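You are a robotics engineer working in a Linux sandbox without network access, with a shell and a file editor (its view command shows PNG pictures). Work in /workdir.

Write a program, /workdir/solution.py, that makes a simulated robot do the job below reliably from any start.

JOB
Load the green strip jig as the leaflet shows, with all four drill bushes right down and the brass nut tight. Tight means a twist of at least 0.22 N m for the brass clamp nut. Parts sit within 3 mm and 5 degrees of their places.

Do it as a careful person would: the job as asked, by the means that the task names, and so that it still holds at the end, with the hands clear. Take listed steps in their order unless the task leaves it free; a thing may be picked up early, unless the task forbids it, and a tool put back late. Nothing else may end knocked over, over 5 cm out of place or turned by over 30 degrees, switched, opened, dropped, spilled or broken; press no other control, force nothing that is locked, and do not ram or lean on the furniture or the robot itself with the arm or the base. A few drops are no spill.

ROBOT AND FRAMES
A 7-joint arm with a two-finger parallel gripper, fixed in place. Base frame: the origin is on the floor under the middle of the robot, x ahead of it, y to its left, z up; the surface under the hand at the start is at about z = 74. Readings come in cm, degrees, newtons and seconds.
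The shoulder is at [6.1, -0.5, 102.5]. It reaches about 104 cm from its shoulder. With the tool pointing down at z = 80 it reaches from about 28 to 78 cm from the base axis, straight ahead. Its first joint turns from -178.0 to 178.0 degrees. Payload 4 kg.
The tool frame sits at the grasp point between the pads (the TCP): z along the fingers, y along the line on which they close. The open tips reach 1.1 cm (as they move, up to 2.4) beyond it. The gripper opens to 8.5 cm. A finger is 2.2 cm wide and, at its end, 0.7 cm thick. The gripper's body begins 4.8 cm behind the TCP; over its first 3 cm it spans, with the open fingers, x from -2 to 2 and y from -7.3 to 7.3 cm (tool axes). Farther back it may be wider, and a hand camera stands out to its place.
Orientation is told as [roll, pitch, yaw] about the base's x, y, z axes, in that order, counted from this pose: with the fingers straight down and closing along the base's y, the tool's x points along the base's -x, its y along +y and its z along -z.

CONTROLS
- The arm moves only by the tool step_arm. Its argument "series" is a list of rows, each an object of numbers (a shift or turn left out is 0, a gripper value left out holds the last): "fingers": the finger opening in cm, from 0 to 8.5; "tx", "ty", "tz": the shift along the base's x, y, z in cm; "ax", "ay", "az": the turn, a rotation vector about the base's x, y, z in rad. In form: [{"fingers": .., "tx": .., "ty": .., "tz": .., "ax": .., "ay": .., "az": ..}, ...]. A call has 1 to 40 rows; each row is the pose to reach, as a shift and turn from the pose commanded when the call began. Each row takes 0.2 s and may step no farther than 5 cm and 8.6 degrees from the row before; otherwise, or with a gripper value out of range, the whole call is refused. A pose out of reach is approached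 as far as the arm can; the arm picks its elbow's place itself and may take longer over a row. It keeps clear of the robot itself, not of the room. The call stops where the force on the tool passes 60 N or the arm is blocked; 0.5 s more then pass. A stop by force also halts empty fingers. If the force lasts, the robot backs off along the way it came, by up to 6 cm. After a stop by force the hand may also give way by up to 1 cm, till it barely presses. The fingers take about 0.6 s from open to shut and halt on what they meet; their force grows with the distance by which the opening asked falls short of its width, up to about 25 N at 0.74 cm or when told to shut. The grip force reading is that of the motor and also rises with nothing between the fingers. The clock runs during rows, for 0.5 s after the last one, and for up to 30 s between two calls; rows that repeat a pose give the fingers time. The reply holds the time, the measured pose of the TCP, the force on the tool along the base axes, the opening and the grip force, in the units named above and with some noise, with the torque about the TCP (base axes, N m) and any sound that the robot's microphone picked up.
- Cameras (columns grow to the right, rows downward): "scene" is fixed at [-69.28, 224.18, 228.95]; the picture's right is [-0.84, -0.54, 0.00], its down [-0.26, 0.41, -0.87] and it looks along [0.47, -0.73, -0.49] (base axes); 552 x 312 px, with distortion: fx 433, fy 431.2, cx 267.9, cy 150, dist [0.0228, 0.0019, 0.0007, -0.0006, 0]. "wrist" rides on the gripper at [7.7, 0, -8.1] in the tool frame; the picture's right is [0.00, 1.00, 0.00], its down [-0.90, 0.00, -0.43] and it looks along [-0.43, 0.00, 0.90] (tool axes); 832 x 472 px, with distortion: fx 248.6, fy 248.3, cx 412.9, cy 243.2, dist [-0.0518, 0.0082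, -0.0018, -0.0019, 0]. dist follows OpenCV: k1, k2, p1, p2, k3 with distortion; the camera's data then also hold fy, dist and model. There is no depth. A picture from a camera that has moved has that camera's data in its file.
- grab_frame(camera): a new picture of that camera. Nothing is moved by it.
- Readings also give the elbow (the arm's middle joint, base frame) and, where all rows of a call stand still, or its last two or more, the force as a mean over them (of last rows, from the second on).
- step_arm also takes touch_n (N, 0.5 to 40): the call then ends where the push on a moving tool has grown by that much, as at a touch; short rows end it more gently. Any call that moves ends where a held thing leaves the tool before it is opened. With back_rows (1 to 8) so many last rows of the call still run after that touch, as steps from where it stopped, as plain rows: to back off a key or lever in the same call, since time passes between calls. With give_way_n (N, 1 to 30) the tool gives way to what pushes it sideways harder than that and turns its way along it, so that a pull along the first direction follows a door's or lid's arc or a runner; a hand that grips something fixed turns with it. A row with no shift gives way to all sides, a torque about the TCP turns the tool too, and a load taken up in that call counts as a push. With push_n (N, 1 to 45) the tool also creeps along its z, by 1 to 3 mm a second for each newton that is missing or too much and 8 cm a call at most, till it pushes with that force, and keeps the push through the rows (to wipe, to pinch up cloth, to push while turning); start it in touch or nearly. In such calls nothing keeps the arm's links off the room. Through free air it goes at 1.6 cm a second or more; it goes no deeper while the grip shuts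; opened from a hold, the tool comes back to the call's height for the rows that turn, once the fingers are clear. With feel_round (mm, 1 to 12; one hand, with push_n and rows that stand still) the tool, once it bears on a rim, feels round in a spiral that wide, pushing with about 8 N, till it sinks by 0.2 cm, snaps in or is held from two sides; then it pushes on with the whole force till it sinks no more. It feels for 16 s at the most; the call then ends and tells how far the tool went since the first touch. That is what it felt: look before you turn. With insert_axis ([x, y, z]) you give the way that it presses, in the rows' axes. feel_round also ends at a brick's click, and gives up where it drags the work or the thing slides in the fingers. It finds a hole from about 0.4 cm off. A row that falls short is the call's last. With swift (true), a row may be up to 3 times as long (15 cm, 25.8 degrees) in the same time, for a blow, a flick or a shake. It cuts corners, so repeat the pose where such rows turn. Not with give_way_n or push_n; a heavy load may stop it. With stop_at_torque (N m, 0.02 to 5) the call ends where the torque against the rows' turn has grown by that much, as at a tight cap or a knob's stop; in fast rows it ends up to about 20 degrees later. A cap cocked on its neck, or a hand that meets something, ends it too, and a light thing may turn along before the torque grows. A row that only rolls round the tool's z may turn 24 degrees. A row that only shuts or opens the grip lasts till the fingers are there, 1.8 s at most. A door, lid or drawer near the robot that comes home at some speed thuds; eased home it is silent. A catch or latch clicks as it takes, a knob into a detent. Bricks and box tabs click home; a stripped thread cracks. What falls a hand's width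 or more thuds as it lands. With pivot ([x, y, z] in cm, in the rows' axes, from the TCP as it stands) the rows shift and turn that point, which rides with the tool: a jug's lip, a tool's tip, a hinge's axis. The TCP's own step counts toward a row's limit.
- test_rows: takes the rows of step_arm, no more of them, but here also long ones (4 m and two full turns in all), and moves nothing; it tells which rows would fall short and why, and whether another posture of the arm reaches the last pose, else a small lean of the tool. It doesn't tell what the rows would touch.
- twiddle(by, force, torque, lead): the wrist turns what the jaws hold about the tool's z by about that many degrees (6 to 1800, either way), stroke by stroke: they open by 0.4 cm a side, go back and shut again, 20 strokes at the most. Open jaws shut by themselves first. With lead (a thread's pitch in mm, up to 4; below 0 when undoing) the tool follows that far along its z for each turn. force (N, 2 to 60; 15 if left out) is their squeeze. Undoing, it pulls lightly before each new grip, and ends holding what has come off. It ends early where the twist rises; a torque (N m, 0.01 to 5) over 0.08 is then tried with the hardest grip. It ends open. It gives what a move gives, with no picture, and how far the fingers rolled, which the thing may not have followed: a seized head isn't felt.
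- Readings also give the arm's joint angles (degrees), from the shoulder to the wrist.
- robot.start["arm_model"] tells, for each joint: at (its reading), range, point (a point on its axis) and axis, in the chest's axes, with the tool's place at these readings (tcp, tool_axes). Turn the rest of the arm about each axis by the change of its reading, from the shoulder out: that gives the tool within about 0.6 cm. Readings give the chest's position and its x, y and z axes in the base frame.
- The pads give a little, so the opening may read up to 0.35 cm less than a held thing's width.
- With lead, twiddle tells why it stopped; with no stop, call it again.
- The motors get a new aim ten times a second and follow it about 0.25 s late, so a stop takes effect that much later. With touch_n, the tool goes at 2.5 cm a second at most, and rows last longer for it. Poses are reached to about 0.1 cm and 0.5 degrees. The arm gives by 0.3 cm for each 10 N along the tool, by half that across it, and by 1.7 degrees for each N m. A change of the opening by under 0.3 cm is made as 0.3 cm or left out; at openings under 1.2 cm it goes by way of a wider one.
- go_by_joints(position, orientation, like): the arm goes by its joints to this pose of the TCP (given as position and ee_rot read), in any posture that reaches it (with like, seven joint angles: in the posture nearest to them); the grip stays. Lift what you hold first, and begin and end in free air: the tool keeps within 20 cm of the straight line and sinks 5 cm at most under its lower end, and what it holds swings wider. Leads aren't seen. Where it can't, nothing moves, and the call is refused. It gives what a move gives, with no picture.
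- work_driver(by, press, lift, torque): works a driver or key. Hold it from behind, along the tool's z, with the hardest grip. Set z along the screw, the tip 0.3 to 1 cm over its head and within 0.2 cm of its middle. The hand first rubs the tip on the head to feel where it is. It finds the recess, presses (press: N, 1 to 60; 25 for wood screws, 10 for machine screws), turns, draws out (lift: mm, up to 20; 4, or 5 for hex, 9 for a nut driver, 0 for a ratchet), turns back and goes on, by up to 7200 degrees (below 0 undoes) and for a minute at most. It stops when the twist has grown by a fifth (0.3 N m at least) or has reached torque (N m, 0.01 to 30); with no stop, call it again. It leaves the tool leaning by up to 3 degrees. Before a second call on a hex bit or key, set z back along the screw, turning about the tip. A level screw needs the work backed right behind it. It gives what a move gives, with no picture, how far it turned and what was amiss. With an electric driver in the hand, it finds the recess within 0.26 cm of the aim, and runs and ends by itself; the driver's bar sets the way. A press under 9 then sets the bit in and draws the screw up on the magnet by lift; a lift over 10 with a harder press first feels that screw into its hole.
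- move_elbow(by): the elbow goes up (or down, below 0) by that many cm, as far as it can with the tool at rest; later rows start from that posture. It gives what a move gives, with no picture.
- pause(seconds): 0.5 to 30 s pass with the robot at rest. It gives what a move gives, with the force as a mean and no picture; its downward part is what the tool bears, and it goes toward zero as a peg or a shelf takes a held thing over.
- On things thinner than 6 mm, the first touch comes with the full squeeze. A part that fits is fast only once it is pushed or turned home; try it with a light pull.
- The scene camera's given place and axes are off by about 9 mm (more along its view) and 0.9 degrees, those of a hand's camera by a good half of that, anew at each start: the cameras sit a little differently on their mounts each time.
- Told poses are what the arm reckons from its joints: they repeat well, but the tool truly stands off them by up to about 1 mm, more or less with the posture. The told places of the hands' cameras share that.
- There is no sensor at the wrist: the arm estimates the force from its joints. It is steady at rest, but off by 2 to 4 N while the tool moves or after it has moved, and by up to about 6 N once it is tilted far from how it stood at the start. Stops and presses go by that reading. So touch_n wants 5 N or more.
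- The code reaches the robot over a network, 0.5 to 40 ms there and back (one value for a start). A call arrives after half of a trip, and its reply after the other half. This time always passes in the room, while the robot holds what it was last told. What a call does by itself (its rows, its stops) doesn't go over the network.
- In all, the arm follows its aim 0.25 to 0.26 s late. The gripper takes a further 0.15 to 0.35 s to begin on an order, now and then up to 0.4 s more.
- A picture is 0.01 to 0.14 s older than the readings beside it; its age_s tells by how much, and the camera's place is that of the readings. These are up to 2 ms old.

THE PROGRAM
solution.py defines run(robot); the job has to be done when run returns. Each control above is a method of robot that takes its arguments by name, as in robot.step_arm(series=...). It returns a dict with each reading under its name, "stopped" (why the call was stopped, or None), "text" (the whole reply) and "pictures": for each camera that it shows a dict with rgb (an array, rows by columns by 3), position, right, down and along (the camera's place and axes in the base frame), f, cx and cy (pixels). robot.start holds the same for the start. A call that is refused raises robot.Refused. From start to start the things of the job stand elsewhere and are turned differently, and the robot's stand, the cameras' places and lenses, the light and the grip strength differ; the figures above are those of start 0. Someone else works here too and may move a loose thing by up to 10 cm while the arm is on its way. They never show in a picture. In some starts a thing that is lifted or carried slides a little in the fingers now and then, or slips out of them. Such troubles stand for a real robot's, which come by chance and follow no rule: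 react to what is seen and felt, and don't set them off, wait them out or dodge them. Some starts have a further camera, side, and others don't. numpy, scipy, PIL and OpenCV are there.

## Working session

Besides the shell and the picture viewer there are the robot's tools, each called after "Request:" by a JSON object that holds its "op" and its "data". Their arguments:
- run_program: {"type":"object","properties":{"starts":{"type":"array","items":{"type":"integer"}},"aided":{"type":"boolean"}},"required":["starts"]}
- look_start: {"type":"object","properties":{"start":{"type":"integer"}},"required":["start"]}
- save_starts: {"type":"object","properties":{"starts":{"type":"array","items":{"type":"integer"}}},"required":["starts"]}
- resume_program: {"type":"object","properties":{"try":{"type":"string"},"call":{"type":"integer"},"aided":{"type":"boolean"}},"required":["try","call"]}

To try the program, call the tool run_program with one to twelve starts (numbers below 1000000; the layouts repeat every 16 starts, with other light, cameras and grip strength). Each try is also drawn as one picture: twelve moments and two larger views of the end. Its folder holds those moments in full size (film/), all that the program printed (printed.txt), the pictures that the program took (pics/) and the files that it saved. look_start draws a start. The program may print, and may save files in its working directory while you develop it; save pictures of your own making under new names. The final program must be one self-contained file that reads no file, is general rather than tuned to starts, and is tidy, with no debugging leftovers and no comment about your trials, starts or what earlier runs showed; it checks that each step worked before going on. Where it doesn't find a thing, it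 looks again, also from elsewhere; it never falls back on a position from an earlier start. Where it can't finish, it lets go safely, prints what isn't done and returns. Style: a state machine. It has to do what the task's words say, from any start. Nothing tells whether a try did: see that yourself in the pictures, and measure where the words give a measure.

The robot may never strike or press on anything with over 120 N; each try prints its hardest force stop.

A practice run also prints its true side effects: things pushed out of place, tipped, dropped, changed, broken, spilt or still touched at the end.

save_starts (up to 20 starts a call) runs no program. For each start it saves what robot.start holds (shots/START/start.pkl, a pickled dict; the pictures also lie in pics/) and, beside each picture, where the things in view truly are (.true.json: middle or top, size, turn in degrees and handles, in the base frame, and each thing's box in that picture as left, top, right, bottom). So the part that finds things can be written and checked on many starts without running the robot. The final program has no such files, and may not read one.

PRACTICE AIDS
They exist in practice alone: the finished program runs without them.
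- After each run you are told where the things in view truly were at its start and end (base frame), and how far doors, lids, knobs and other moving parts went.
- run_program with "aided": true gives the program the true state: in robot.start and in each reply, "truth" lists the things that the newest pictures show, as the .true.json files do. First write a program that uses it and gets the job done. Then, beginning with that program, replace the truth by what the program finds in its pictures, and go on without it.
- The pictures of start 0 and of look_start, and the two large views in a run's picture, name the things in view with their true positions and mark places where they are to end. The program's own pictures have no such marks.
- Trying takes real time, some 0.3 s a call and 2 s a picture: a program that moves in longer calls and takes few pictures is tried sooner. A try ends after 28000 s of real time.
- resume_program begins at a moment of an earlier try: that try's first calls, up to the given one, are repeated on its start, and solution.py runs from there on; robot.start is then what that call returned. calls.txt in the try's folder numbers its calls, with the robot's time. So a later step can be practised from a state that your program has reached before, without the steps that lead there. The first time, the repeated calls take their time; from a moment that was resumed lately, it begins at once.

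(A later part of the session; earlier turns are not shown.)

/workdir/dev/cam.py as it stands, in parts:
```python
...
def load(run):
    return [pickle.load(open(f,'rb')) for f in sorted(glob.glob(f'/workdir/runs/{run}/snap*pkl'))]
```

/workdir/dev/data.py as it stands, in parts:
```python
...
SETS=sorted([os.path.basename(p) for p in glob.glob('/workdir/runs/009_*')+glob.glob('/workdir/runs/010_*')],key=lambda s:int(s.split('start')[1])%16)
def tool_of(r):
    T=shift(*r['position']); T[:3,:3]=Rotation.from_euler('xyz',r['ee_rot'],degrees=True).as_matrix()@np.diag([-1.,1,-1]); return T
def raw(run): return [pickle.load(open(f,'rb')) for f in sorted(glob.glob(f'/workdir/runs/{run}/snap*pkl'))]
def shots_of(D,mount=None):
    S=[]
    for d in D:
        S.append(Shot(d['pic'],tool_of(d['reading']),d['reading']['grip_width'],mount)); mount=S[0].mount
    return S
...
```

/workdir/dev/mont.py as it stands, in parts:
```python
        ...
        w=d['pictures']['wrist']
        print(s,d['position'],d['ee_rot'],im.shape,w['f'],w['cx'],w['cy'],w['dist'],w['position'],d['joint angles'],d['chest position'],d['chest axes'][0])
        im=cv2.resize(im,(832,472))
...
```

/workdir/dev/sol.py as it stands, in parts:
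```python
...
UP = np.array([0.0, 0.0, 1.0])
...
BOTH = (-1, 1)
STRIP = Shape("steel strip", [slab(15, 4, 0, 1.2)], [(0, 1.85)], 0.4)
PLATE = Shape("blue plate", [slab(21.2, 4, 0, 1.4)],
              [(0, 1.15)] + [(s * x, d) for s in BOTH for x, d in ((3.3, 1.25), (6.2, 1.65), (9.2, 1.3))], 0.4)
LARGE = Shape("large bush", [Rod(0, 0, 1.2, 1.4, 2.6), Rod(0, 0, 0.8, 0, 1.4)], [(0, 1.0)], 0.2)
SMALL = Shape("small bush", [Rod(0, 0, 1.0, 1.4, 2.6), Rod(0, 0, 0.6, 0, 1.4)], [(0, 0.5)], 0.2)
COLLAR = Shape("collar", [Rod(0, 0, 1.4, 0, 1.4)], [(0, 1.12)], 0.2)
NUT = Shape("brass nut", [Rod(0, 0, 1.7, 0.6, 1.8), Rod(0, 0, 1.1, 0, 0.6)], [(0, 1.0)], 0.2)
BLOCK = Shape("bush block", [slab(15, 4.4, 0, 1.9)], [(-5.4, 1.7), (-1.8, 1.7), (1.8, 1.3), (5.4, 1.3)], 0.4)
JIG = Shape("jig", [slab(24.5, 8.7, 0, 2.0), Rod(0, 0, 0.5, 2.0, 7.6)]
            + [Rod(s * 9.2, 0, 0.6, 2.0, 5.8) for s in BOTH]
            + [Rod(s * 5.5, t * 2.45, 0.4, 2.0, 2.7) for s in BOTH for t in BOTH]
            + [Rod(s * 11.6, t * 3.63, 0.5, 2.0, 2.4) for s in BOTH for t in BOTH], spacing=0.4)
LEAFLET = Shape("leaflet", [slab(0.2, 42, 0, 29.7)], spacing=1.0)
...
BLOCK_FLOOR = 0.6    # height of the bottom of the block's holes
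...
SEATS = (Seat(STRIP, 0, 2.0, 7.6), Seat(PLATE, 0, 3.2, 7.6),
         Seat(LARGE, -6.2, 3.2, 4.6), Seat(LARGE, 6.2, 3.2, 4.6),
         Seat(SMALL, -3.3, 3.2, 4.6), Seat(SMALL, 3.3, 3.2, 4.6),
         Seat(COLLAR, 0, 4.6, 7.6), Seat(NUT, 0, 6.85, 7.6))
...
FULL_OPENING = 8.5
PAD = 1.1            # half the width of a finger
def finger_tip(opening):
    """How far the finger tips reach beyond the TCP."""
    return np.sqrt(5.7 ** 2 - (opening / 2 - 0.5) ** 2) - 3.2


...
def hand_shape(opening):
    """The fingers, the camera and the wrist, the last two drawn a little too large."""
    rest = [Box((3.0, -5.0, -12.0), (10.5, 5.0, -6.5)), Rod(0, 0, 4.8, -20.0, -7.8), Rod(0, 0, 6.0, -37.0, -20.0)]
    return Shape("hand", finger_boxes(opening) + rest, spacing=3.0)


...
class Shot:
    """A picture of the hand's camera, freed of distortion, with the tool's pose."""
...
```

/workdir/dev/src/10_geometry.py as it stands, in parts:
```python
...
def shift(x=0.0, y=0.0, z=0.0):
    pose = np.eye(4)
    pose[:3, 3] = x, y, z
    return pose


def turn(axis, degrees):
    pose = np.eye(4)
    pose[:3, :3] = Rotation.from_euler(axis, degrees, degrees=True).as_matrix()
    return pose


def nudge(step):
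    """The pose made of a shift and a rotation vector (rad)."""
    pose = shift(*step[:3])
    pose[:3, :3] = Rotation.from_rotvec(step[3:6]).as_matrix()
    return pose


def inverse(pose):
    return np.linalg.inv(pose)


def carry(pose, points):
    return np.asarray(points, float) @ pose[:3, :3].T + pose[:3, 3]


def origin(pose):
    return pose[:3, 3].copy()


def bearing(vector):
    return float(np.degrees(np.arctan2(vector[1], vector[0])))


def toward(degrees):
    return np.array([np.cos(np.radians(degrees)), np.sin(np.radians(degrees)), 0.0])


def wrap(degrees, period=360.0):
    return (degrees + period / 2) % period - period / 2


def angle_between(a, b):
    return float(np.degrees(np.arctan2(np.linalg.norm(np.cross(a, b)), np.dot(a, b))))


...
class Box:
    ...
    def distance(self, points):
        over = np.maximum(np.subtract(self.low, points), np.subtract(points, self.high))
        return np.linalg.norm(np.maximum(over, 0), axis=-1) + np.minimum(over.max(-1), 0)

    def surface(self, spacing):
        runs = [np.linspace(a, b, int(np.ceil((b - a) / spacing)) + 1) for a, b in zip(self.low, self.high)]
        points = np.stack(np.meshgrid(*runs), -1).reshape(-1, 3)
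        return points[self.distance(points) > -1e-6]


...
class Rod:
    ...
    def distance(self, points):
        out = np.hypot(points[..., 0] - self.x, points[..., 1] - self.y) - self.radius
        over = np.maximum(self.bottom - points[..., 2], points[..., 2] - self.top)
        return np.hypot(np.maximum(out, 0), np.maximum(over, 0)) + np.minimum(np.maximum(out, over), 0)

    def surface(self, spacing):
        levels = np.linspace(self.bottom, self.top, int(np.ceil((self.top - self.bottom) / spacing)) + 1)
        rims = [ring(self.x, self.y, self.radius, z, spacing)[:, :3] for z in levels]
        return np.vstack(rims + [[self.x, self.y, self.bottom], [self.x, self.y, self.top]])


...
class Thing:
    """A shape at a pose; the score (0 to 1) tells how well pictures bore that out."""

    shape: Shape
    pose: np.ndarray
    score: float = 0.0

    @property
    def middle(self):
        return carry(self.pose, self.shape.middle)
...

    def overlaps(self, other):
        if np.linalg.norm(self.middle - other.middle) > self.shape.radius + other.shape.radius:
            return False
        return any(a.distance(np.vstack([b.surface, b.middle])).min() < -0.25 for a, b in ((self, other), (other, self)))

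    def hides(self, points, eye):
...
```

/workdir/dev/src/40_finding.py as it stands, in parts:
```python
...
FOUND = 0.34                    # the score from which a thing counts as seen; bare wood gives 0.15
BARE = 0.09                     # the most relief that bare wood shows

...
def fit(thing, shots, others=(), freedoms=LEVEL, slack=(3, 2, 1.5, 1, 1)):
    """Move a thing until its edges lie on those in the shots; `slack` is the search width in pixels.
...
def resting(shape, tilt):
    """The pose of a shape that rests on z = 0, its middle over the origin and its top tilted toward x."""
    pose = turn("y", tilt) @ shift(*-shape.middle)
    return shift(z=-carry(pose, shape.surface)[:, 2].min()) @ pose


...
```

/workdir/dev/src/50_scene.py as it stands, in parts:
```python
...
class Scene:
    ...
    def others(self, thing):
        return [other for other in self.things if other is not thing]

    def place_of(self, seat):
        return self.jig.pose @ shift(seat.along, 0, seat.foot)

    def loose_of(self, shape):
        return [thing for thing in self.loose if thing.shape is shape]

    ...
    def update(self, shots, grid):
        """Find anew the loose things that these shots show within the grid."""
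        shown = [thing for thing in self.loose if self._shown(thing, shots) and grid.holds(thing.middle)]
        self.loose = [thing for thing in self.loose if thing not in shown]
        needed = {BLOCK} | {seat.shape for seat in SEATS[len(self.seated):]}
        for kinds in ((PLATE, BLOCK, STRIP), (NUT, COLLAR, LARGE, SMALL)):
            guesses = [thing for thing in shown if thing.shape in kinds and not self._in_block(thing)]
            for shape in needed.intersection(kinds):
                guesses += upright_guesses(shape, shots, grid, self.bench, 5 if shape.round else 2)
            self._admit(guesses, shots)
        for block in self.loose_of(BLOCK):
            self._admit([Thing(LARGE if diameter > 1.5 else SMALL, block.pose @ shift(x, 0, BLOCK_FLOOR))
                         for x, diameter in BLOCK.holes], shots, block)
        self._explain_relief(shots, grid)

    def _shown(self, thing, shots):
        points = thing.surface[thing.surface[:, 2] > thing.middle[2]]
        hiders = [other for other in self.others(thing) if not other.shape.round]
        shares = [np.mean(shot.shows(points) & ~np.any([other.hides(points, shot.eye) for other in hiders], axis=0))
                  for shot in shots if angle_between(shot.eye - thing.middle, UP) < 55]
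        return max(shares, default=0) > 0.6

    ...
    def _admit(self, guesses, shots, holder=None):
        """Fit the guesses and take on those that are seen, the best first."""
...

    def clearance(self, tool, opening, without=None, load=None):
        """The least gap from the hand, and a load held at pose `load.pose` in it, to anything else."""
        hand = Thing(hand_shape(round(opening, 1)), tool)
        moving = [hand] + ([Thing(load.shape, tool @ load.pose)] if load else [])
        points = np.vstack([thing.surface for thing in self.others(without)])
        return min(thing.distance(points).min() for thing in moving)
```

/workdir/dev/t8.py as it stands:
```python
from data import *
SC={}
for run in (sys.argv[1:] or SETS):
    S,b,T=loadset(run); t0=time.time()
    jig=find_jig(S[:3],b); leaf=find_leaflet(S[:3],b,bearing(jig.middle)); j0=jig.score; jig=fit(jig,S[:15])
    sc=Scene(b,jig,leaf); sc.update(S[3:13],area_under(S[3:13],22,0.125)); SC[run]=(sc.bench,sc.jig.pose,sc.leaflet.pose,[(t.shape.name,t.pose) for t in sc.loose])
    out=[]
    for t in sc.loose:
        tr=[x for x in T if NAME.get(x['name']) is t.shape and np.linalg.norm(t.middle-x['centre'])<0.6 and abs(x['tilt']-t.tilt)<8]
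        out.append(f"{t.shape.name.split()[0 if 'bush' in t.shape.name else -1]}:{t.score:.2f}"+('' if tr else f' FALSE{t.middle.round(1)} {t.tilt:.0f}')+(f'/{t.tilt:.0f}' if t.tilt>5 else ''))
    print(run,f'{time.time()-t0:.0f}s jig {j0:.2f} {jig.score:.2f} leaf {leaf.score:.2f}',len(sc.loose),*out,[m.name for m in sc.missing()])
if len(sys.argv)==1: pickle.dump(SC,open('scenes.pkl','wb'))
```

View /workdir/dev/v.png

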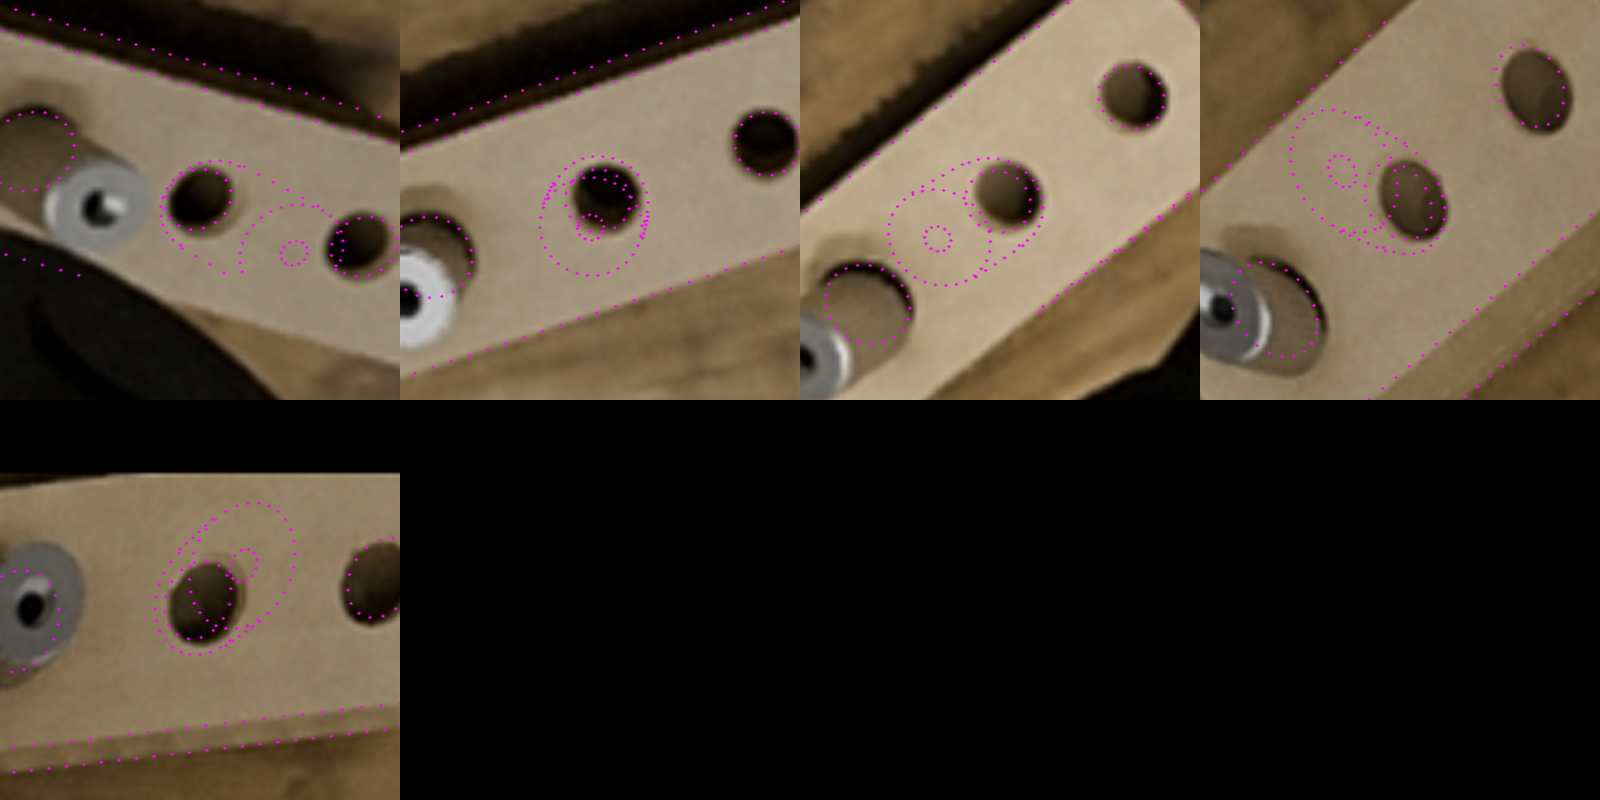

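```bash
cd /workdir/dev
python3 - <<'E'
s=open('src/50_scene.py').read()
s=s.replace('''            self._admit([Thing(LARGE if diameter > 1.5 else SMALL, block.pose @ shift(x, 0, BLOCK_FLOOR))
                         for x, diameter in BLOCK.holes], shots, block)
''','''            self._admit([Thing(shape, block.pose @ shift(x, 0, BLOCK_FLOOR)) for shape in needed & {LARGE, SMALL}
                         for x, diameter in BLOCK.holes if diameter > 2 * shape.solids[1].radius], shots, block)
''')
i=s.index('    def clearance(')
s=s[:i]+'''    def clearance(self, tool, opening, obstacles, held=None, floor=0.0):
        """The least gap from the hand, and what it holds, to the obstacles and to a level above the bench."""
        moving = [Thing(hand_shape(round(opening, 1)), tool)] + ([Thing(held.shape, tool @ held.pose)] if held else [])
        points = np.vstack([thing.surface for thing in obstacles])
        points = points[np.linalg.norm(points - carry(tool, (0, 0, -9)), axis=1) < 23]
        return min(min(thing.distance(points).min(initial=10), thing.surface[:, 2].min() - self.bench - floor)
                   for thing in moving)

'''
open('src/50_scene.py','w').write(s)
E
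cat > src/60_arm.py <<'E'

# ---------------------------------------------------------------- the arm

DOWN = np.diag([-1.0, 1.0, -1.0, 1.0])    # the tool at roll, pitch and yaw 0
CAMERA_PLACE = np.array([7.7, 0.0, -8.1])


def tool_pose(point, heading, pitch):
    """The tool with its camera side toward `heading` and its fingers pitched up toward that side."""
    return shift(*point) @ turn("z", heading + 180) @ turn("y", pitch) @ DOWN


def heading_of(tool):
    return bearing(tool[:3, 1]) + 90


def pitch_of(tool):
    return float(np.degrees(np.arctan2(tool[:3, 2] @ toward(heading_of(tool)), -tool[2, 2])))


def change(start, goal):
    """The shift and the rotation vector (rad) from one pose to another, along the base's axes."""
    return np.concatenate([origin(goal) - origin(start), Rotation.from_matrix(goal[:3, :3] @ start[:3, :3].T).as_rotvec()])


def moved(pose, step):
    """The pose after a shift and a turn about its own origin, given along the base's axes."""
    return shift(*origin(pose)) @ nudge(step) @ shift(*-origin(pose)) @ pose


def row_to(start, goal):
    return dict(zip(("tx", "ty", "tz", "ax", "ay", "az"), change(start, goal).tolist()))


def eased(count):
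    """Shares of a way, one for each of `count` rows, that start and end slowly."""
    speeds = np.minimum(np.minimum(np.arange(count) + 1, count - np.arange(count)), 3)
    return np.cumsum(speeds) / speeds.sum()


class Arm:
    def __init__(self, robot):
        self.robot, self.mount = robot, None
        self.note(robot.start)
        model = robot.start["arm_model"]
        joints = np.array(model["point"])
        self.shoulder = np.array(robot.start["chest position"]) + (*joints[0, :2], joints[1, 2])
        self.upper, self.fore, self.hand = np.linalg.norm(
            np.diff([joints[1], joints[3], joints[5], model["tcp"]], axis=0), axis=1)

    def note(self, reply):
        self.reply, self.opening = reply, reply["grip_width"]
        self.pose = shift(*reply["position"]) @ turn("xyz", reply["ee_rot"]) @ DOWN
        return reply.get("stopped")

    def azimuth(self, point):
        return bearing(point - self.shoulder)

    def radius(self, point):
        return float(np.hypot(*(point - self.shoulder)[:2]))

    def at(self, radius, azimuth, z):
        return self.shoulder * (1, 1, 0) + radius * toward(azimuth) + z * UP

    def spare_reach(self, tool):
        wrist = carry(tool, (0, 0, -self.hand))
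        return self.upper + self.fore - 1.5 - np.linalg.norm(wrist - self.shoulder)

    def reaches(self, tool):
        """Whether the arm gets there with its elbow up and its wrist well inside its ranges."""
        line = carry(tool, (0, 0, -self.hand)) - self.shoulder
        length = np.linalg.norm(line)
        if length < 30 or self.spare_reach(tool) < 0:
            return False
        rise = np.arctan2(line[2], np.hypot(*line[:2])) - np.arccos(
            (self.fore ** 2 + length ** 2 - self.upper ** 2) / (2 * self.fore * length))
        forearm = (np.cos(rise) * toward(bearing(line)) + np.sin(rise) * UP) @ tool[:3, :3]
        return 12 < angle_between(forearm, UP) < 110 and abs(bearing(forearm)) < 155

    def polar(self, tool):
        """Radius, azimuth and height of the TCP, the heading against the azimuth, and the pitch."""
        point = origin(tool)
        azimuth = self.azimuth(point)
        return np.array([self.radius(point), azimuth, point[2], wrap(heading_of(tool) - azimuth), pitch_of(tool)])

    def from_polar(self, values):
        radius, azimuth, z, swing, pitch = values
        return tool_pose(self.at(radius, azimuth, z), azimuth + swing, pitch)

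    def follow(self, poses, **options):
        """Pass through the poses, one a row, and rest at the last.  Returns why it stopped, if it did."""
        start, rows = self.pose, []
        for i, pose in enumerate(poses):
            rows.append(row_to(start, pose))
            last = i == len(poses) - 1
            if last or len(rows) == 38 or np.linalg.norm(change(start, pose)[3:]) > 2.7:
                stopped = self.note(self.robot.step_arm(series=rows + rows[-1:] * last, **options))
                if stopped:
                    return stopped
                start, rows = pose, []
        return None

    def slide(self, goal, stride=2.0, **options):
        """Go straight to a pose, by at most `stride` a row."""
        step = change(self.pose, goal)
        length = max(np.linalg.norm(step[:3]) / stride, np.degrees(np.linalg.norm(step[3:])) / 7)
        return self.follow([moved(self.pose, share * step) for share in eased(int(length) + 3)], **options)

    def settle(self, goal):
        """Take out what is left of the error at a pose in free air."""
        error = change(self.pose, goal)
        if np.linalg.norm(error[:3]) > 0.025 or np.degrees(np.linalg.norm(error[3:])) > 0.15:
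            return self.slide(goal)
        return None

    def rise(self, height, stride=2.0):
        return self.slide(shift(z=height) @ self.pose, stride)

    def feel_down(self, z, force=6.0):
        """Go straight down until the TCP is at height z or meets something."""
        return self.slide(shift(z=z - self.pose[2, 3]) @ self.pose, 0.3, touch_n=force)

    def fingers(self, opening):
        self.note(self.robot.step_arm(series=[{"fingers": float(min(opening, FULL_OPENING))}] * 3))

    def shoot(self):
        shot = Shot(self.robot.grab_frame(camera="wrist")["pictures"]["wrist"], self.pose, self.opening, self.mount)
        self.mount = shot.mount
        return shot

E
cat > src/70_planning.py <<'E'

# ---------------------------------------------------------------- choosing ways and grips

TRAVEL_FLOOR = 3.3    # no loose thing is higher than this
# Upright: the height of the middle of what the pads take, and the least height of the finger tips.
GRIPS = {STRIP: (0.6, 0.2), PLATE: (0.7, 0.2), LARGE: (2.0, 1.55), SMALL: (2.0, 1.55), COLLAR: (0.7, 0.25), NUT: (1.2, 0.5)}


@dataclass
class Grip:
    """How to take a part: the tool's pose, the width held, the opening to come with, and the part in the hand."""

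    tool: np.ndarray
    width: float
    opening: float
    held: Thing
    cost: float
    target: np.ndarray = None    # where the part is then put
    seats: bool = False          # whether that is its seat in the jig


def plan_way(arm, scene, goal, held=None):
    """Poses, one a row, from the arm's pose to `goal`, round the robot and over all that stands in the way."""
    start, end = arm.polar(arm.pose), arm.polar(goal)
    end[1] = start[1] + wrap(end[1] - start[1])
    span = np.abs(end - start) * (1, np.radians(start[0]), 0, 0.2, 0.3)
    marks = np.linspace(start, end, int(np.linalg.norm(span) / 1.5) + 2)
    obstacles = [scene.leaflet, scene.jig, *scene.seated]
    for mark in marks[1:-1]:
        for _ in range(40):
            mark[0] += min(arm.spare_reach(arm.from_polar(mark)), 0)
            if scene.clearance(arm.from_polar(mark), arm.opening, obstacles, held, TRAVEL_FLOOR) > 0.8:
                break
            mark[2] += 0.7
    apart = np.abs(np.subtract.outer(*[np.arange(len(marks))] * 2))
    marks[:, 2] = (marks[:, 2] - np.maximum(apart - 1, 0)).max(1)
    marks = np.vstack([start, marks, end])
    poses = [arm.from_polar(mark) for mark in marks]
    steps = np.array([change(a, b) for a, b in zip(poses, poses[1:])])
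    rows = np.cumsum([0, *np.maximum(np.linalg.norm(steps[:, :3], axis=1) / (2.5 if held else 4.0),
                                     np.degrees(np.linalg.norm(steps[:, 3:], axis=1)) / 7) + 1e-6])
    shares = eased(int(rows[-1]) + 3)
    way = [arm.from_polar([np.interp(share * rows[-1], rows, column) for column in marks.T]) for share in shares]
    first, last = inverse(poses[0]) @ arm.pose, inverse(poses[-1]) @ goal
    return [pose @ nudge(change(np.eye(4), first) * (1 - share) + change(np.eye(4), last) * share)
            for pose, share in zip(way, shares)]


def grips_on(part):
    """All the ways to take a part between the pads, unchecked, each with its own cost."""
    shape, (height, lowest) = part.shape, GRIPS[part.shape]
    lying = 30 < part.tilt < 150
    if not shape.round:
        sides = [(turn("z", spin), (along, 0, height), shape.width, 0.25 * abs(along))
                 for spin in (0, 180) for along in (0, -1.5, 1.5, -3, 3)]
    elif lying:
        sides = [(np.eye(4), (0, 0, height), shape.width, 0)]
    else:
        sides = [(turn("z", spin), (0, 0, height), shape.width, 0) for spin in range(0, 360, 15)]
    for spin, point, width, cost in sides:
        pose = part.pose @ spin
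        if lying and shape.round:
            pose = shift(*origin(pose)) @ turn("z", bearing(part.axis)) @ turn("y", part.tilt)
        tips = pose[2, 3] + lowest if part.tilt <= 30 else part.surface[:, 2].min() + 0.2
        for heading in (bearing(pose[:3, 1]) + 90, bearing(pose[:3, 1]) - 90)[:1 + lying]:
            for pitch in range(-24, 65, 8):
                tool = tool_pose((0, 0, 0), heading, pitch)
                tip = finger_tip(width)
                middle = carry(tool, (-np.clip(0.015 * pitch, -0.5, 0.5), 0, tip - 0.6))
                corner = carry(tool, [(-PAD, 0, tip), (PAD, 0, tip)])[:, 2].min()
                tool = shift(*(carry(pose, point) - middle)[:2], tips - corner) @ tool
                yield Grip(tool, width, width + 1.8, Thing(shape, inverse(tool) @ pose), cost + abs(pitch) / 12)


def room_for(arm, scene, tool, width, opening, without):
    """The gap that the hand has while its fingers move between two openings; -1 if out of reach."""
    if not (arm.reaches(tool) and arm.reaches(shift(z=4) @ tool)):
        return -1
    return min(scene.clearance(tool, each, scene.others(without), floor=-2) for each in (width, opening))


def choose_grip(arm, scene, part, targets):
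    """The best grip that takes a part and sets it at one of the targets, given as (pose, cost)."""
    pairs = []
    for grip in grips_on(part):
        if arm.reaches(grip.tool):
            for target, cost in targets:
                there = target @ inverse(grip.held.pose)
                if abs(there[2, 1]) < 0.1 and -42 < pitch_of(there) < 66 and arm.reaches(there):
                    swings = arm.polar(grip.tool)[3], arm.polar(there)[3]
                    cost += grip.cost + abs(pitch_of(there)) / 24 + (abs(swings[0] - swings[1]) + abs(swings[0])) / 300
                    pairs.append((cost, grip, target, there))
    best, taking = None, {}
    for cost, grip, target, there in sorted(pairs, key=lambda pair: pair[0]):
        if best and cost >= best.cost:
            break
        if id(grip) not in taking:
            taking[id(grip)] = max((min(room_for(arm, scene, grip.tool, grip.width, grip.width + extra, part), extra / 2), extra)
                                   for extra in (1.8, 1.2, 0.7))
        gap, extra = taking[id(grip)]
        if gap > 0.2 and room_for(arm, scene, there, grip.width, grip.width + 0.8, part) > 0.1:
            cost += 4 * (0.9 - gap)
            if not best or cost < best.cost:
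                best = Grip(grip.tool, grip.width, grip.width + extra, grip.held, cost, target)
    return best


def seat_targets(scene, seat):
    return [(scene.place_of(seat) @ turn("z", spin), 0) for spin in (0, 180)]

E
cat >> data.py <<'E'
class FakeRobot:
    def __init__(s): s.start=pickle.load(open('/workdir/shots/0/start.pkl','rb'))
SH={s.name:s for s in (STRIP,PLATE,LARGE,SMALL,COLLAR,NUT,BLOCK)}
def scene_of(run):
    b,j,l,L=pickle.load(open('/workdir/dev/scenes.pkl','rb'))[run]; sc=Scene(b,Thing(JIG,j),Thing(LEAFLET,l)); sc.loose=[Thing(SH[n],p,0.5) for n,p in L]; return sc
E
python3 t8.py | cut -c1-220 | awk '{print $1,$2,$8,$NF}' | tr '\n' ';'; echo
cat > t10.py <<'E'
from data import *
arm=Arm(FakeRobot()); print(arm.shoulder,arm.upper,arm.fore,arm.hand)
for run in SETS:
    sc=scene_of(run); out=[]; t0=time.time()
    for seat in SEATS:
        P=sc.loose_of(seat.shape); G=[choose_grip(arm,sc,p,seat_targets(sc,seat)) for p in P]
        k=int(np.argmin([g.cost if g else 99 for g in G])); g=G[k]; p=P[k]
        out.append(f"{seat.shape.name.split()[0][:3]} r{arm.radius(p.middle):.0f} "+(f"p{pitch_of(g.tool):.0f} s{arm.polar(g.tool)[3]:.0f} o{g.opening-g.width:.1f} c{g.cost:.1f}" if g else f'NONE t{p.tilt:.0f}'))
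        sc.loose.remove(p); sc.seated.append(Thing(seat.shape,sc.place_of(seat)))
    print(run[4:],f'{time.time()-t0:.0f}s',' | '.join(out))
E
python3 t10.py
```

```text
010_start16 9s 9 [];010_start17 9s 9 [];010_start18 9s 9 [];010_start19 10s 9 [];009_start4 8s 9 [];009_start5 9s 10 [];010_start22 9s 9 [];009_start7 9s 9 [];009_start8 10s 11 [];010_start25 9s 9 [];010_start26 9s 9 [];009_start11 11s 10 [];010_start28 9s 9 [];009_start13 10s 9 [];010_start30 9s 9 [];010_start31 8s 9 [];
[  6.     0.   102.47] 42.08072599183622 31.44272729901145 30.950046849722213
start16 11s ste r57 p0 s-5 o1.8 c0.3 | blu r82 p16 s-15 o1.8 c3.1 | lar r50 p0 s77 o1.8 c0.3 | lar r67 p0 s43 o1.8 c2.8 | sma r63 p0 s4 o1.8 c0.3 | sma r63 p0 s41 o1.8 c0.3 | col r77 p16 s0 o1.8 c2.3 | bra r47 p0 s11 o1.8 c0.3
start17 8s ste r53 p0 s74 o1.8 c0.9 | blu r70 p0 s-66 o1.8 c0.3 | lar r53 p0 s36 o1.8 c0.3 | lar r55 p0 s58 o1.8 c0.2 | sma r64 p0 s14 o1.8 c0.3 | sma r71 p0 s14 o1.8 c2.9 | col r71 p0 s-87 o1.8 c0.3 | bra r58 p0 s7 o1.8 c0.3
start18 10s ste r46 p0 s-55 o1.8 c0.4 | blu r77 NONE t0 | lar r67 p0 s69 o1.8 c0.3 | lar r53 p0 s10 o1.8 c0.2 | sma r70 p0 s6 o1.8 c0.2 | sma r61 p0 s13 o1.8 c2.8 | col r68 p0 s64 o1.8 c0.2 | bra r47 p0 s4 o1.8 c0.2
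start19 14s ste r58 p0 s73 o1.8 c0.2 | blu r81 NONE t0 | lar r68 p0 s67 o1.8 c2.9 | lar r68 p0 s4 o1.8 c2.8 | sma r63 p0 s10 o1.8 c0.2 | sma r78 p16 s22 o1.8 c2.2 | col r54 p0 s15 o1.8 c0.2 | bra r47 p0 s12 o1.8 c0.2
start4 1s ste r49 p0 s-9 o1.8 c0.3 | blu r67 p0 s0 o1.8 c0.3 | lar r68 p0 s-25 o1.8 c0.3 | lar r68 p0 s14 o1.8 c0.3 | sma r59 p0 s11 o1.8 c0.3 | sma r73 p8 s3 o1.8 c1.3 | col r45 p0 s6 o1.8 c0.3 | bra r39 p0 s10 o1.8 c0.3
start5 5s ste r51 p0 s-41 o1.8 c0.3 | blu r79 p16 s39 o1.8 c2.7 | lar r54 p0 s-69 o1.8 c0.3 | lar r78 p16 s13 o1.8 c4.8 | sma r67 p0 s57 o1.8 c0.3 | sma r81 NONE t90 | col r49 p0 s7 o1.8 c0.3 | bra r54 p0 s12 o1.8 c0.3
start22 9s ste r78 p8 s4 o1.8 c2.0 | blu r60 p0 s-13 o1.8 c0.3 | lar r57 p0 s11 o1.8 c0.3 | lar r50 p0 s28 o1.8 c0.2 | sma r73 p8 s12 o1.8 c1.3 | sma r68 p0 s12 o1.8 c2.8 | col r69 p0 s76 o1.8 c0.3 | bra r52 p0 s75 o1.8 c0.3
start7 9s ste r67 p0 s56 o1.8 c0.2 | blu r85 NONE t0 | lar r75 p8 s22 o1.8 c1.2 | lar r66 p0 s13 o1.8 c2.8 | sma r55 p0 s2 o1.8 c0.2 | sma r60 p0 s44 o1.8 c0.2 | col r56 p0 s1 o1.8 c0.2 | bra r39 p0 s17 o1.8 c0.2
start8 12s ste r58 p0 s-67 o1.8 c0.4 | blu r72 p0 s46 o1.8 c0.6 | lar r63 p0 s9 o1.8 c0.3 | lar r62 p0 s4 o1.8 c2.8 | sma r73 p8 s-51 o1.8 c1.3 | sma r57 NONE t73 | col r52 p0 s8 o1.8 c0.2 | bra r44 p0 s13 o1.8 c0.2
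start25 2s ste r40 p0 s65 o1.8 c0.3 | blu r70 p0 s68 o1.8 c0.3 | lar r49 p0 s-44 o1.8 c0.3 | lar r64 p0 s7 o1.8 c0.3 | sma r55 p0 s3 o1.8 c0.3 | sma r58 p0 s87 o1.8 c0.3 | col r64 p0 s23 o1.8 c0.3 | bra r51 p0 s45 o1.8 c0.3
start26 11s ste r60 p0 s31 o1.8 c0.3 | blu r65 p0 s66 o1.8 c0.6 | lar r53 p0 s47 o1.8 c0.3 | lar r71 p0 s82 o1.8 c0.3 | sma r63 p0 s0 o1.8 c0.3 | sma r62 p0 s5 o1.8 c2.8 | col r45 p0 s2 o1.8 c0.3 | bra r52 p0 s9 o1.8 c0.3
start11 1s ste r73 p8 s64 o1.8 c1.2 | blu r52 p0 s67 o1.8 c0.2 | lar r64 p0 s5 o1.8 c0.3 | lar r53 p0 s41 o1.8 c0.2 | sma r55 p0 s47 o1.8 c0.2 | sma r71 NONE t73 | col r43 p0 s14 o1.8 c0.2 | bra r38 p0 s27 o1.8 c0.2
start28 14s ste r66 p0 s-49 o1.8 c0.4 | blu r75 p16 s63 o1.8 c2.6 | lar r54 p0 s38 o1.8 c0.2 | lar r65 p0 s6 o1.8 c2.8 | sma r53 p0 s14 o1.8 c0.2 | sma r68 p0 s80 o1.8 c0.3 | col r66 p0 s25 o1.8 c0.2 | bra r44 p0 s28 o1.8 c0.2
start13 10s ste r50 p0 s52 o1.8 c0.2 | blu r86 p24 s-22 o1.8 c4.1 | lar r60 p0 s6 o1.8 c0.2 | lar r69 p0 s58 o1.8 c0.2 | sma r69 p0 s-29 o1.8 c0.4 | sma r51 p0 s33 o1.8 c2.8 | col r41 p0 s24 o1.8 c0.2 | bra r53 p0 s52 o1.8 c0.2
start30 11s ste r41 p0 s68 o1.8 c0.3 | blu r76 p24 s67 o1.8 c3.6 | lar r69 p0 s31 o1.8 c0.3 | lar r54 p0 s12 o1.8 c2.8 | sma r68 p0 s2 o1.8 c0.3 | sma r79 p16 s8 o1.8 c2.2 | col r73 p8 s10 o1.8 c1.3 | bra r56 p0 s37 o1.8 c0.3
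start31 13s ste r64 p0 s-34 o1.8 c0.3 | blu r40 p0 s-70 o1.8 c0.3 | lar r66 p0 s27 o1.8 c0.3 | lar r66 p0 s14 o1.8 c2.8 | sma r48 p0 s13 o1.8 c0.3 | sma r64 p0 s23 o1.8 c0.3 | col r46 p0 s62 o1.8 c0.3 | bra r50 p0 s3 o1.8 c0.3
```

```bash
cd /workdir/dev
python3 - <<'E'
s=open('src/10_geometry.py').read()
s=s.replace('''        if np.linalg.norm(self.middle - other.middle) > self.shape.radius + other.shape.radius:
            return False
        return any(a.distance(np.vstack([b.surface, b.middle])).min() < -0.25 for a, b in ((self, other), (other, self)))
''','''        apart = np.linalg.norm(self.middle - other.middle)
        return apart < 0.6 or (apart < self.shape.radius + other.shape.radius and self.gap_to(other) < -0.25)
''').replace('''    def overlaps(self, other):''','''    def gap_to(self, other):
        return min(self.distance(other.surface).min(), other.distance(self.surface).min())

    def overlaps(self, other):''')
open('src/10_geometry.py','w').write(s)
s=open('src/50_scene.py').read()
s=s.replace('''    def _shown(self, thing, shots):''','''    def confirm(self, shot, near):
        """Refit the loose things round a point to one shot; False if one of them is not there."""
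        all_there = True
        for thing in self.loose:
            if thing.distance(near) < 12 and self._shown(thing, [shot]):
                seen = fit(thing, [shot], self.others(thing))
                all_there &= seen.score > STILL_THERE
                if seen.score > FOUND and thing.distance(near) < 3:
                    thing.pose = seen.pose
        return all_there

    def _shown(self, thing, shots):''')
open('src/50_scene.py','w').write(s)
s=open('src/40_finding.py').read()
s=s.replace('''BARE = 0.09 ''','''STILL_THERE = 0.28              # the same for a thing that is expected
BARE = 0.09 ''')
open('src/40_finding.py','w').write(s)
s=open('src/70_planning.py').read()
i=s.index('def grips_on(')
s=s[:i]+'''def plan_view(arm, scene, eye, target, swing=0.0):
    """A pose that shows `target` from `eye`, or from as near there as the arm can get."""
    outward = toward(arm.azimuth(eye))
    for back in range(0, 40, 2):
        place = eye + back * (0.3 * UP - outward)
        heading = arm.azimuth(place) + swing
        slant = np.degrees(np.arctan2((target - place) @ toward(heading), place[2] - target[2]))
        for pitch in slant + np.array([10, 20, 30, 0]):
            tool = tool_pose((0, 0, 0), heading, pitch)
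            tool = shift(*place - carry(tool, CAMERA_PLACE)) @ tool
            if arm.reaches(tool) and scene.clearance(tool, FULL_OPENING, scene.things, floor=TRAVEL_FLOOR) > 1:
                return tool
    return None


def sides_of(part):
    """The ways to have a part between the pads: its pose, the point taken, the closing direction, width and cost."""
    shape, point = part.shape, (0, 0, GRIPS[part.shape][0])
    if not shape.round:
        return [(pose, (along, 0, point[2]), pose[:3, 1], shape.width, 0.25 * abs(along))
                for pose in (part.pose, part.pose @ turn("z", 180)) for along in (0, -1.5, 1.5, -3, 3)]
    if not 30 < part.tilt < 150:
        poses = [part.pose @ turn("z", spin) for spin in range(0, 360, 15)]
        return [(pose, point, pose[:3, 1], shape.width, 0) for pose in poses]
    pose, along = shift(*origin(part.pose)) @ turn("z", bearing(part.axis)) @ turn("y", part.tilt), toward(bearing(part.axis))
    return ([(pose, point, s * pose[:3, 1], shape.width, 0) for s in BOTH]
            + [(pose, shape.middle, s * along, np.ptp(part.surface @ along), 6) for s in BOTH])


def grips_on(part):
    """All the grips on a part, not yet checked for reach or room."""
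    tips = part.pose[2, 3] + GRIPS[part.shape][1] if part.tilt <= 30 else part.surface[:, 2].min() + 0.2
    for pose, point, closing, width, cost in sides_of(part):
        tip = finger_tip(width)
        for pitch in range(-24, 65, 8):
            tool = tool_pose((0, 0, 0), bearing(closing) + 90, pitch)
            # A pitched pad has one low corner, and the part is taken near that one.
            contact = carry(tool, (-np.clip(0.015 * pitch, -0.5, 0.5), 0, tip - 0.6))
            corner = carry(tool, [(-PAD, 0, tip), (PAD, 0, tip)])[:, 2].min()
            tool = shift(*(carry(pose, point) - contact)[:2], tips - corner) @ tool
            yield Grip(tool, width, width, Thing(part.shape, inverse(tool) @ pose), cost + abs(pitch) / 12)


def room_round(scene, tool, openings, part):
    """The gap beside the hand at these openings; 0 if it would touch anything but the part."""
    others = scene.others(part)
    if min(scene.clearance(tool, opening, others) for opening in openings) < 0.1:
        return 0.0
    return min(scene.clearance(shift(z=0.7) @ tool, opening, others) for opening in openings)


def choose_grip(arm, scene, part, targets):
    """The best grip that takes a part and sets it at one of the targets, given as (pose, cost)."""
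    def in_reach(tool):
        return arm.reaches(tool) and arm.reaches(shift(z=5) @ tool)

    pairs = []
    for grip in grips_on(part):
        for target, cost in targets if in_reach(grip.tool) else ():
            there = target @ inverse(grip.held.pose)
            if abs(there[2, 1]) < 0.1 and -42 < pitch_of(there) < 66 and in_reach(there):
                first, second = arm.polar(grip.tool)[3], arm.polar(there)[3]
                cost += grip.cost + abs(pitch_of(there)) / 24 + (abs(first) + abs(second - first)) / 300
                pairs.append((cost, grip, target, there))
    best, rooms = None, {}
    for cost, grip, target, there in sorted(pairs, key=lambda pair: pair[0]):
        if best and cost >= best.cost:
            break
        if id(grip) not in rooms:
            rooms[id(grip)] = max((min(room_round(scene, grip.tool, (grip.width, grip.width + extra), part), extra / 2), extra)
                                  for extra in (1.8, 1.2, 0.7))
        gap, extra = rooms[id(grip)]
        cost += 4 * (0.9 - gap)
        if gap > 0.2 and (not best or cost < best.cost) and room_round(scene, there, (grip.width, grip.width + 0.9), part):
            best = Grip(grip.tool, grip.width, grip.width + extra, grip.held, cost, target)
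    return best


def grip_to_seat(arm, scene, part, seat):
    grip = choose_grip(arm, scene, part, [(scene.place_of(seat) @ turn("z", spin), 0) for spin in (0, 180)])
    if grip:
        grip.seat = seat
    return grip


def grip_to_regrip(arm, scene, part):
    """A grip that sets a part down in front of the jig, upright if it can, else with its top toward the robot."""
    shape, others = part.shape, scene.others(part)
    radius, azimuth = arm.radius(scene.jig.middle), arm.azimuth(scene.jig.middle)
    spots = [arm.at(r, azimuth + a, scene.bench) for r in np.arange(radius - 18, radius, 2) for a in range(-36, 37, 4)]
    spot = max(spots, key=lambda spot: min(shape.radius + 8, *(other.distance(spot + UP) for other in others))
               - 0.03 * np.linalg.norm(spot - part.middle) - 0.05 * abs(arm.radius(spot) - 54))
    targets = []
    for yaw in range(0, 360, 20):
        place = shift(*spot) @ turn("z", arm.azimuth(spot) + yaw)
        targets += [(place @ resting(shape, tilt), 0) for tilt in ((0, 180) if shape is COLLAR else (0,))]
        if shape.round and part.tilt > 30:
            targets.append((place @ resting(shape, part.tilt if part.tilt < 150 else 90), 8 + abs(180 - yaw) / 20))
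    return choose_grip(arm, scene, part, [(pose, cost) for pose, cost in targets
                                          if min(Thing(shape, pose).gap_to(other) for other in others) > 1])


def plan_rake(arm, scene, part, seat):
    """Two poses between which the open fingers draw a bar, that lies too far out, into reach."""
    normal = part.pose[:3, 1] * np.sign(part.pose[:3, 1] @ (part.middle - arm.shoulder))
    others, tip = scene.others(part), finger_tip(RAKE_OPENING)
    for pitch in range(16, 57, 8):
        tool = tool_pose((0, 0, 0), bearing(normal), pitch)
        corner = origin(part.pose) + normal * (2.7 + 1.1 * np.tan(np.radians(pitch))) + 0.35 * UP
        tool = shift(*corner - carry(tool, (-PAD, 0, tip))) @ tool
        if not (arm.reaches(tool) and arm.reaches(shift(z=5) @ tool) and room_round(scene, tool, [RAKE_OPENING], part) > 0.4):
            continue
        for length, slant in itertools.product(range(4, 25, 2), (0, -20, 20, -40, 40)):
            pull = -length * toward(bearing(normal) + slant)
            stages = [shift(*share * pull) for share in np.linspace(0.2, 1, length)]
            if all(min(Thing(part.shape, stage @ part.pose).gap_to(other) for other in others) > 0.5
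                   and room_round(scene, stage @ tool, [RAKE_OPENING], part) > 0.4 for stage in stages):
                scene.loose.remove(part)
                grip = grip_to_seat(arm, scene, Thing(part.shape, shift(*pull * (1 - 2 / length)) @ part.pose), seat)
                scene.loose.append(part)
                if grip and arm.reaches(stages[-1] @ tool):
                    return tool, stages[-1] @ tool
    return None

'''
s=s.replace('''    seats: bool = False          # whether that is its seat in the jig
''','''    seat: Seat = None            # the seat in the jig, if that is where
''').replace('''# Upright: the height''','''RAKE_OPENING = 7.0
# Upright: the height''')
open('src/70_planning.py','w').write(s)
E
python3 t8.py | awk '{print $1,$2,$8,$NF}' | tr '\n' ';'; echo
cat > t10.py <<'E'
from data import *
arm=Arm(FakeRobot())
for run in SETS:
    sc=scene_of(run); out=[]; t0=time.time()
    for seat in SEATS:
        P=sc.loose_of(seat.shape); G=[grip_to_seat(arm,sc,p,seat) for p in P]
        k=int(np.argmin([g.cost if g else 99 for g in G])); g=G[k]; p=P[k]
        if g and g.cost>2.5: out.append(f"{seat.shape.name} r{arm.radius(p.middle):.0f} p{pitch_of(g.tool):.0f} s{arm.polar(g.tool)[3]:.0f} o{g.opening-g.width:.1f} c{g.cost:.1f}")
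        while not g:
            g=grip_to_regrip(arm,sc,p)
            if g:
                there=g.target@inverse(g.held.pose); out.append(f"RELAY {p.shape.name} t{p.tilt:.0f} {arm.polar(g.tool).round()} w{g.width:.1f} o{g.opening-g.width:.1f} -> {arm.polar(there).round()} t{Thing(p.shape,g.target).tilt:.0f} c{g.cost:.1f}")
                p.pose=g.target; g=grip_to_seat(arm,sc,p,seat)
            else:
                r=plan_rake(arm,sc,p,seat); out.append(f"RAKE {r and (arm.polar(r[0]).round(),arm.polar(r[1]).round())}"); break
        sc.loose.remove(p); sc.seated.append(Thing(seat.shape,sc.place_of(seat)))
    print(run[4:],f'{time.time()-t0:.0f}s',' | '.join(out))
E
timeout 500 python3 t10.py
```

```text
010_start16 9s 9 [];010_start17 9s 9 [];010_start18 9s 9 [];010_start19 8s 9 [];009_start4 8s 9 [];009_start5 9s 9 [];010_start22 9s 9 [];009_start7 8s 9 [];009_start8 10s 9 [];010_start25 9s 9 [];010_start26 9s 9 [];009_start11 10s 9 [];010_start28 10s 9 [];009_start13 10s 9 [];010_start30 9s 9 [];010_start31 10s 9 [];
Still running in the background as job /tmp/bash_jobs.1000/bfbe19f67582 (pid 2585).
```

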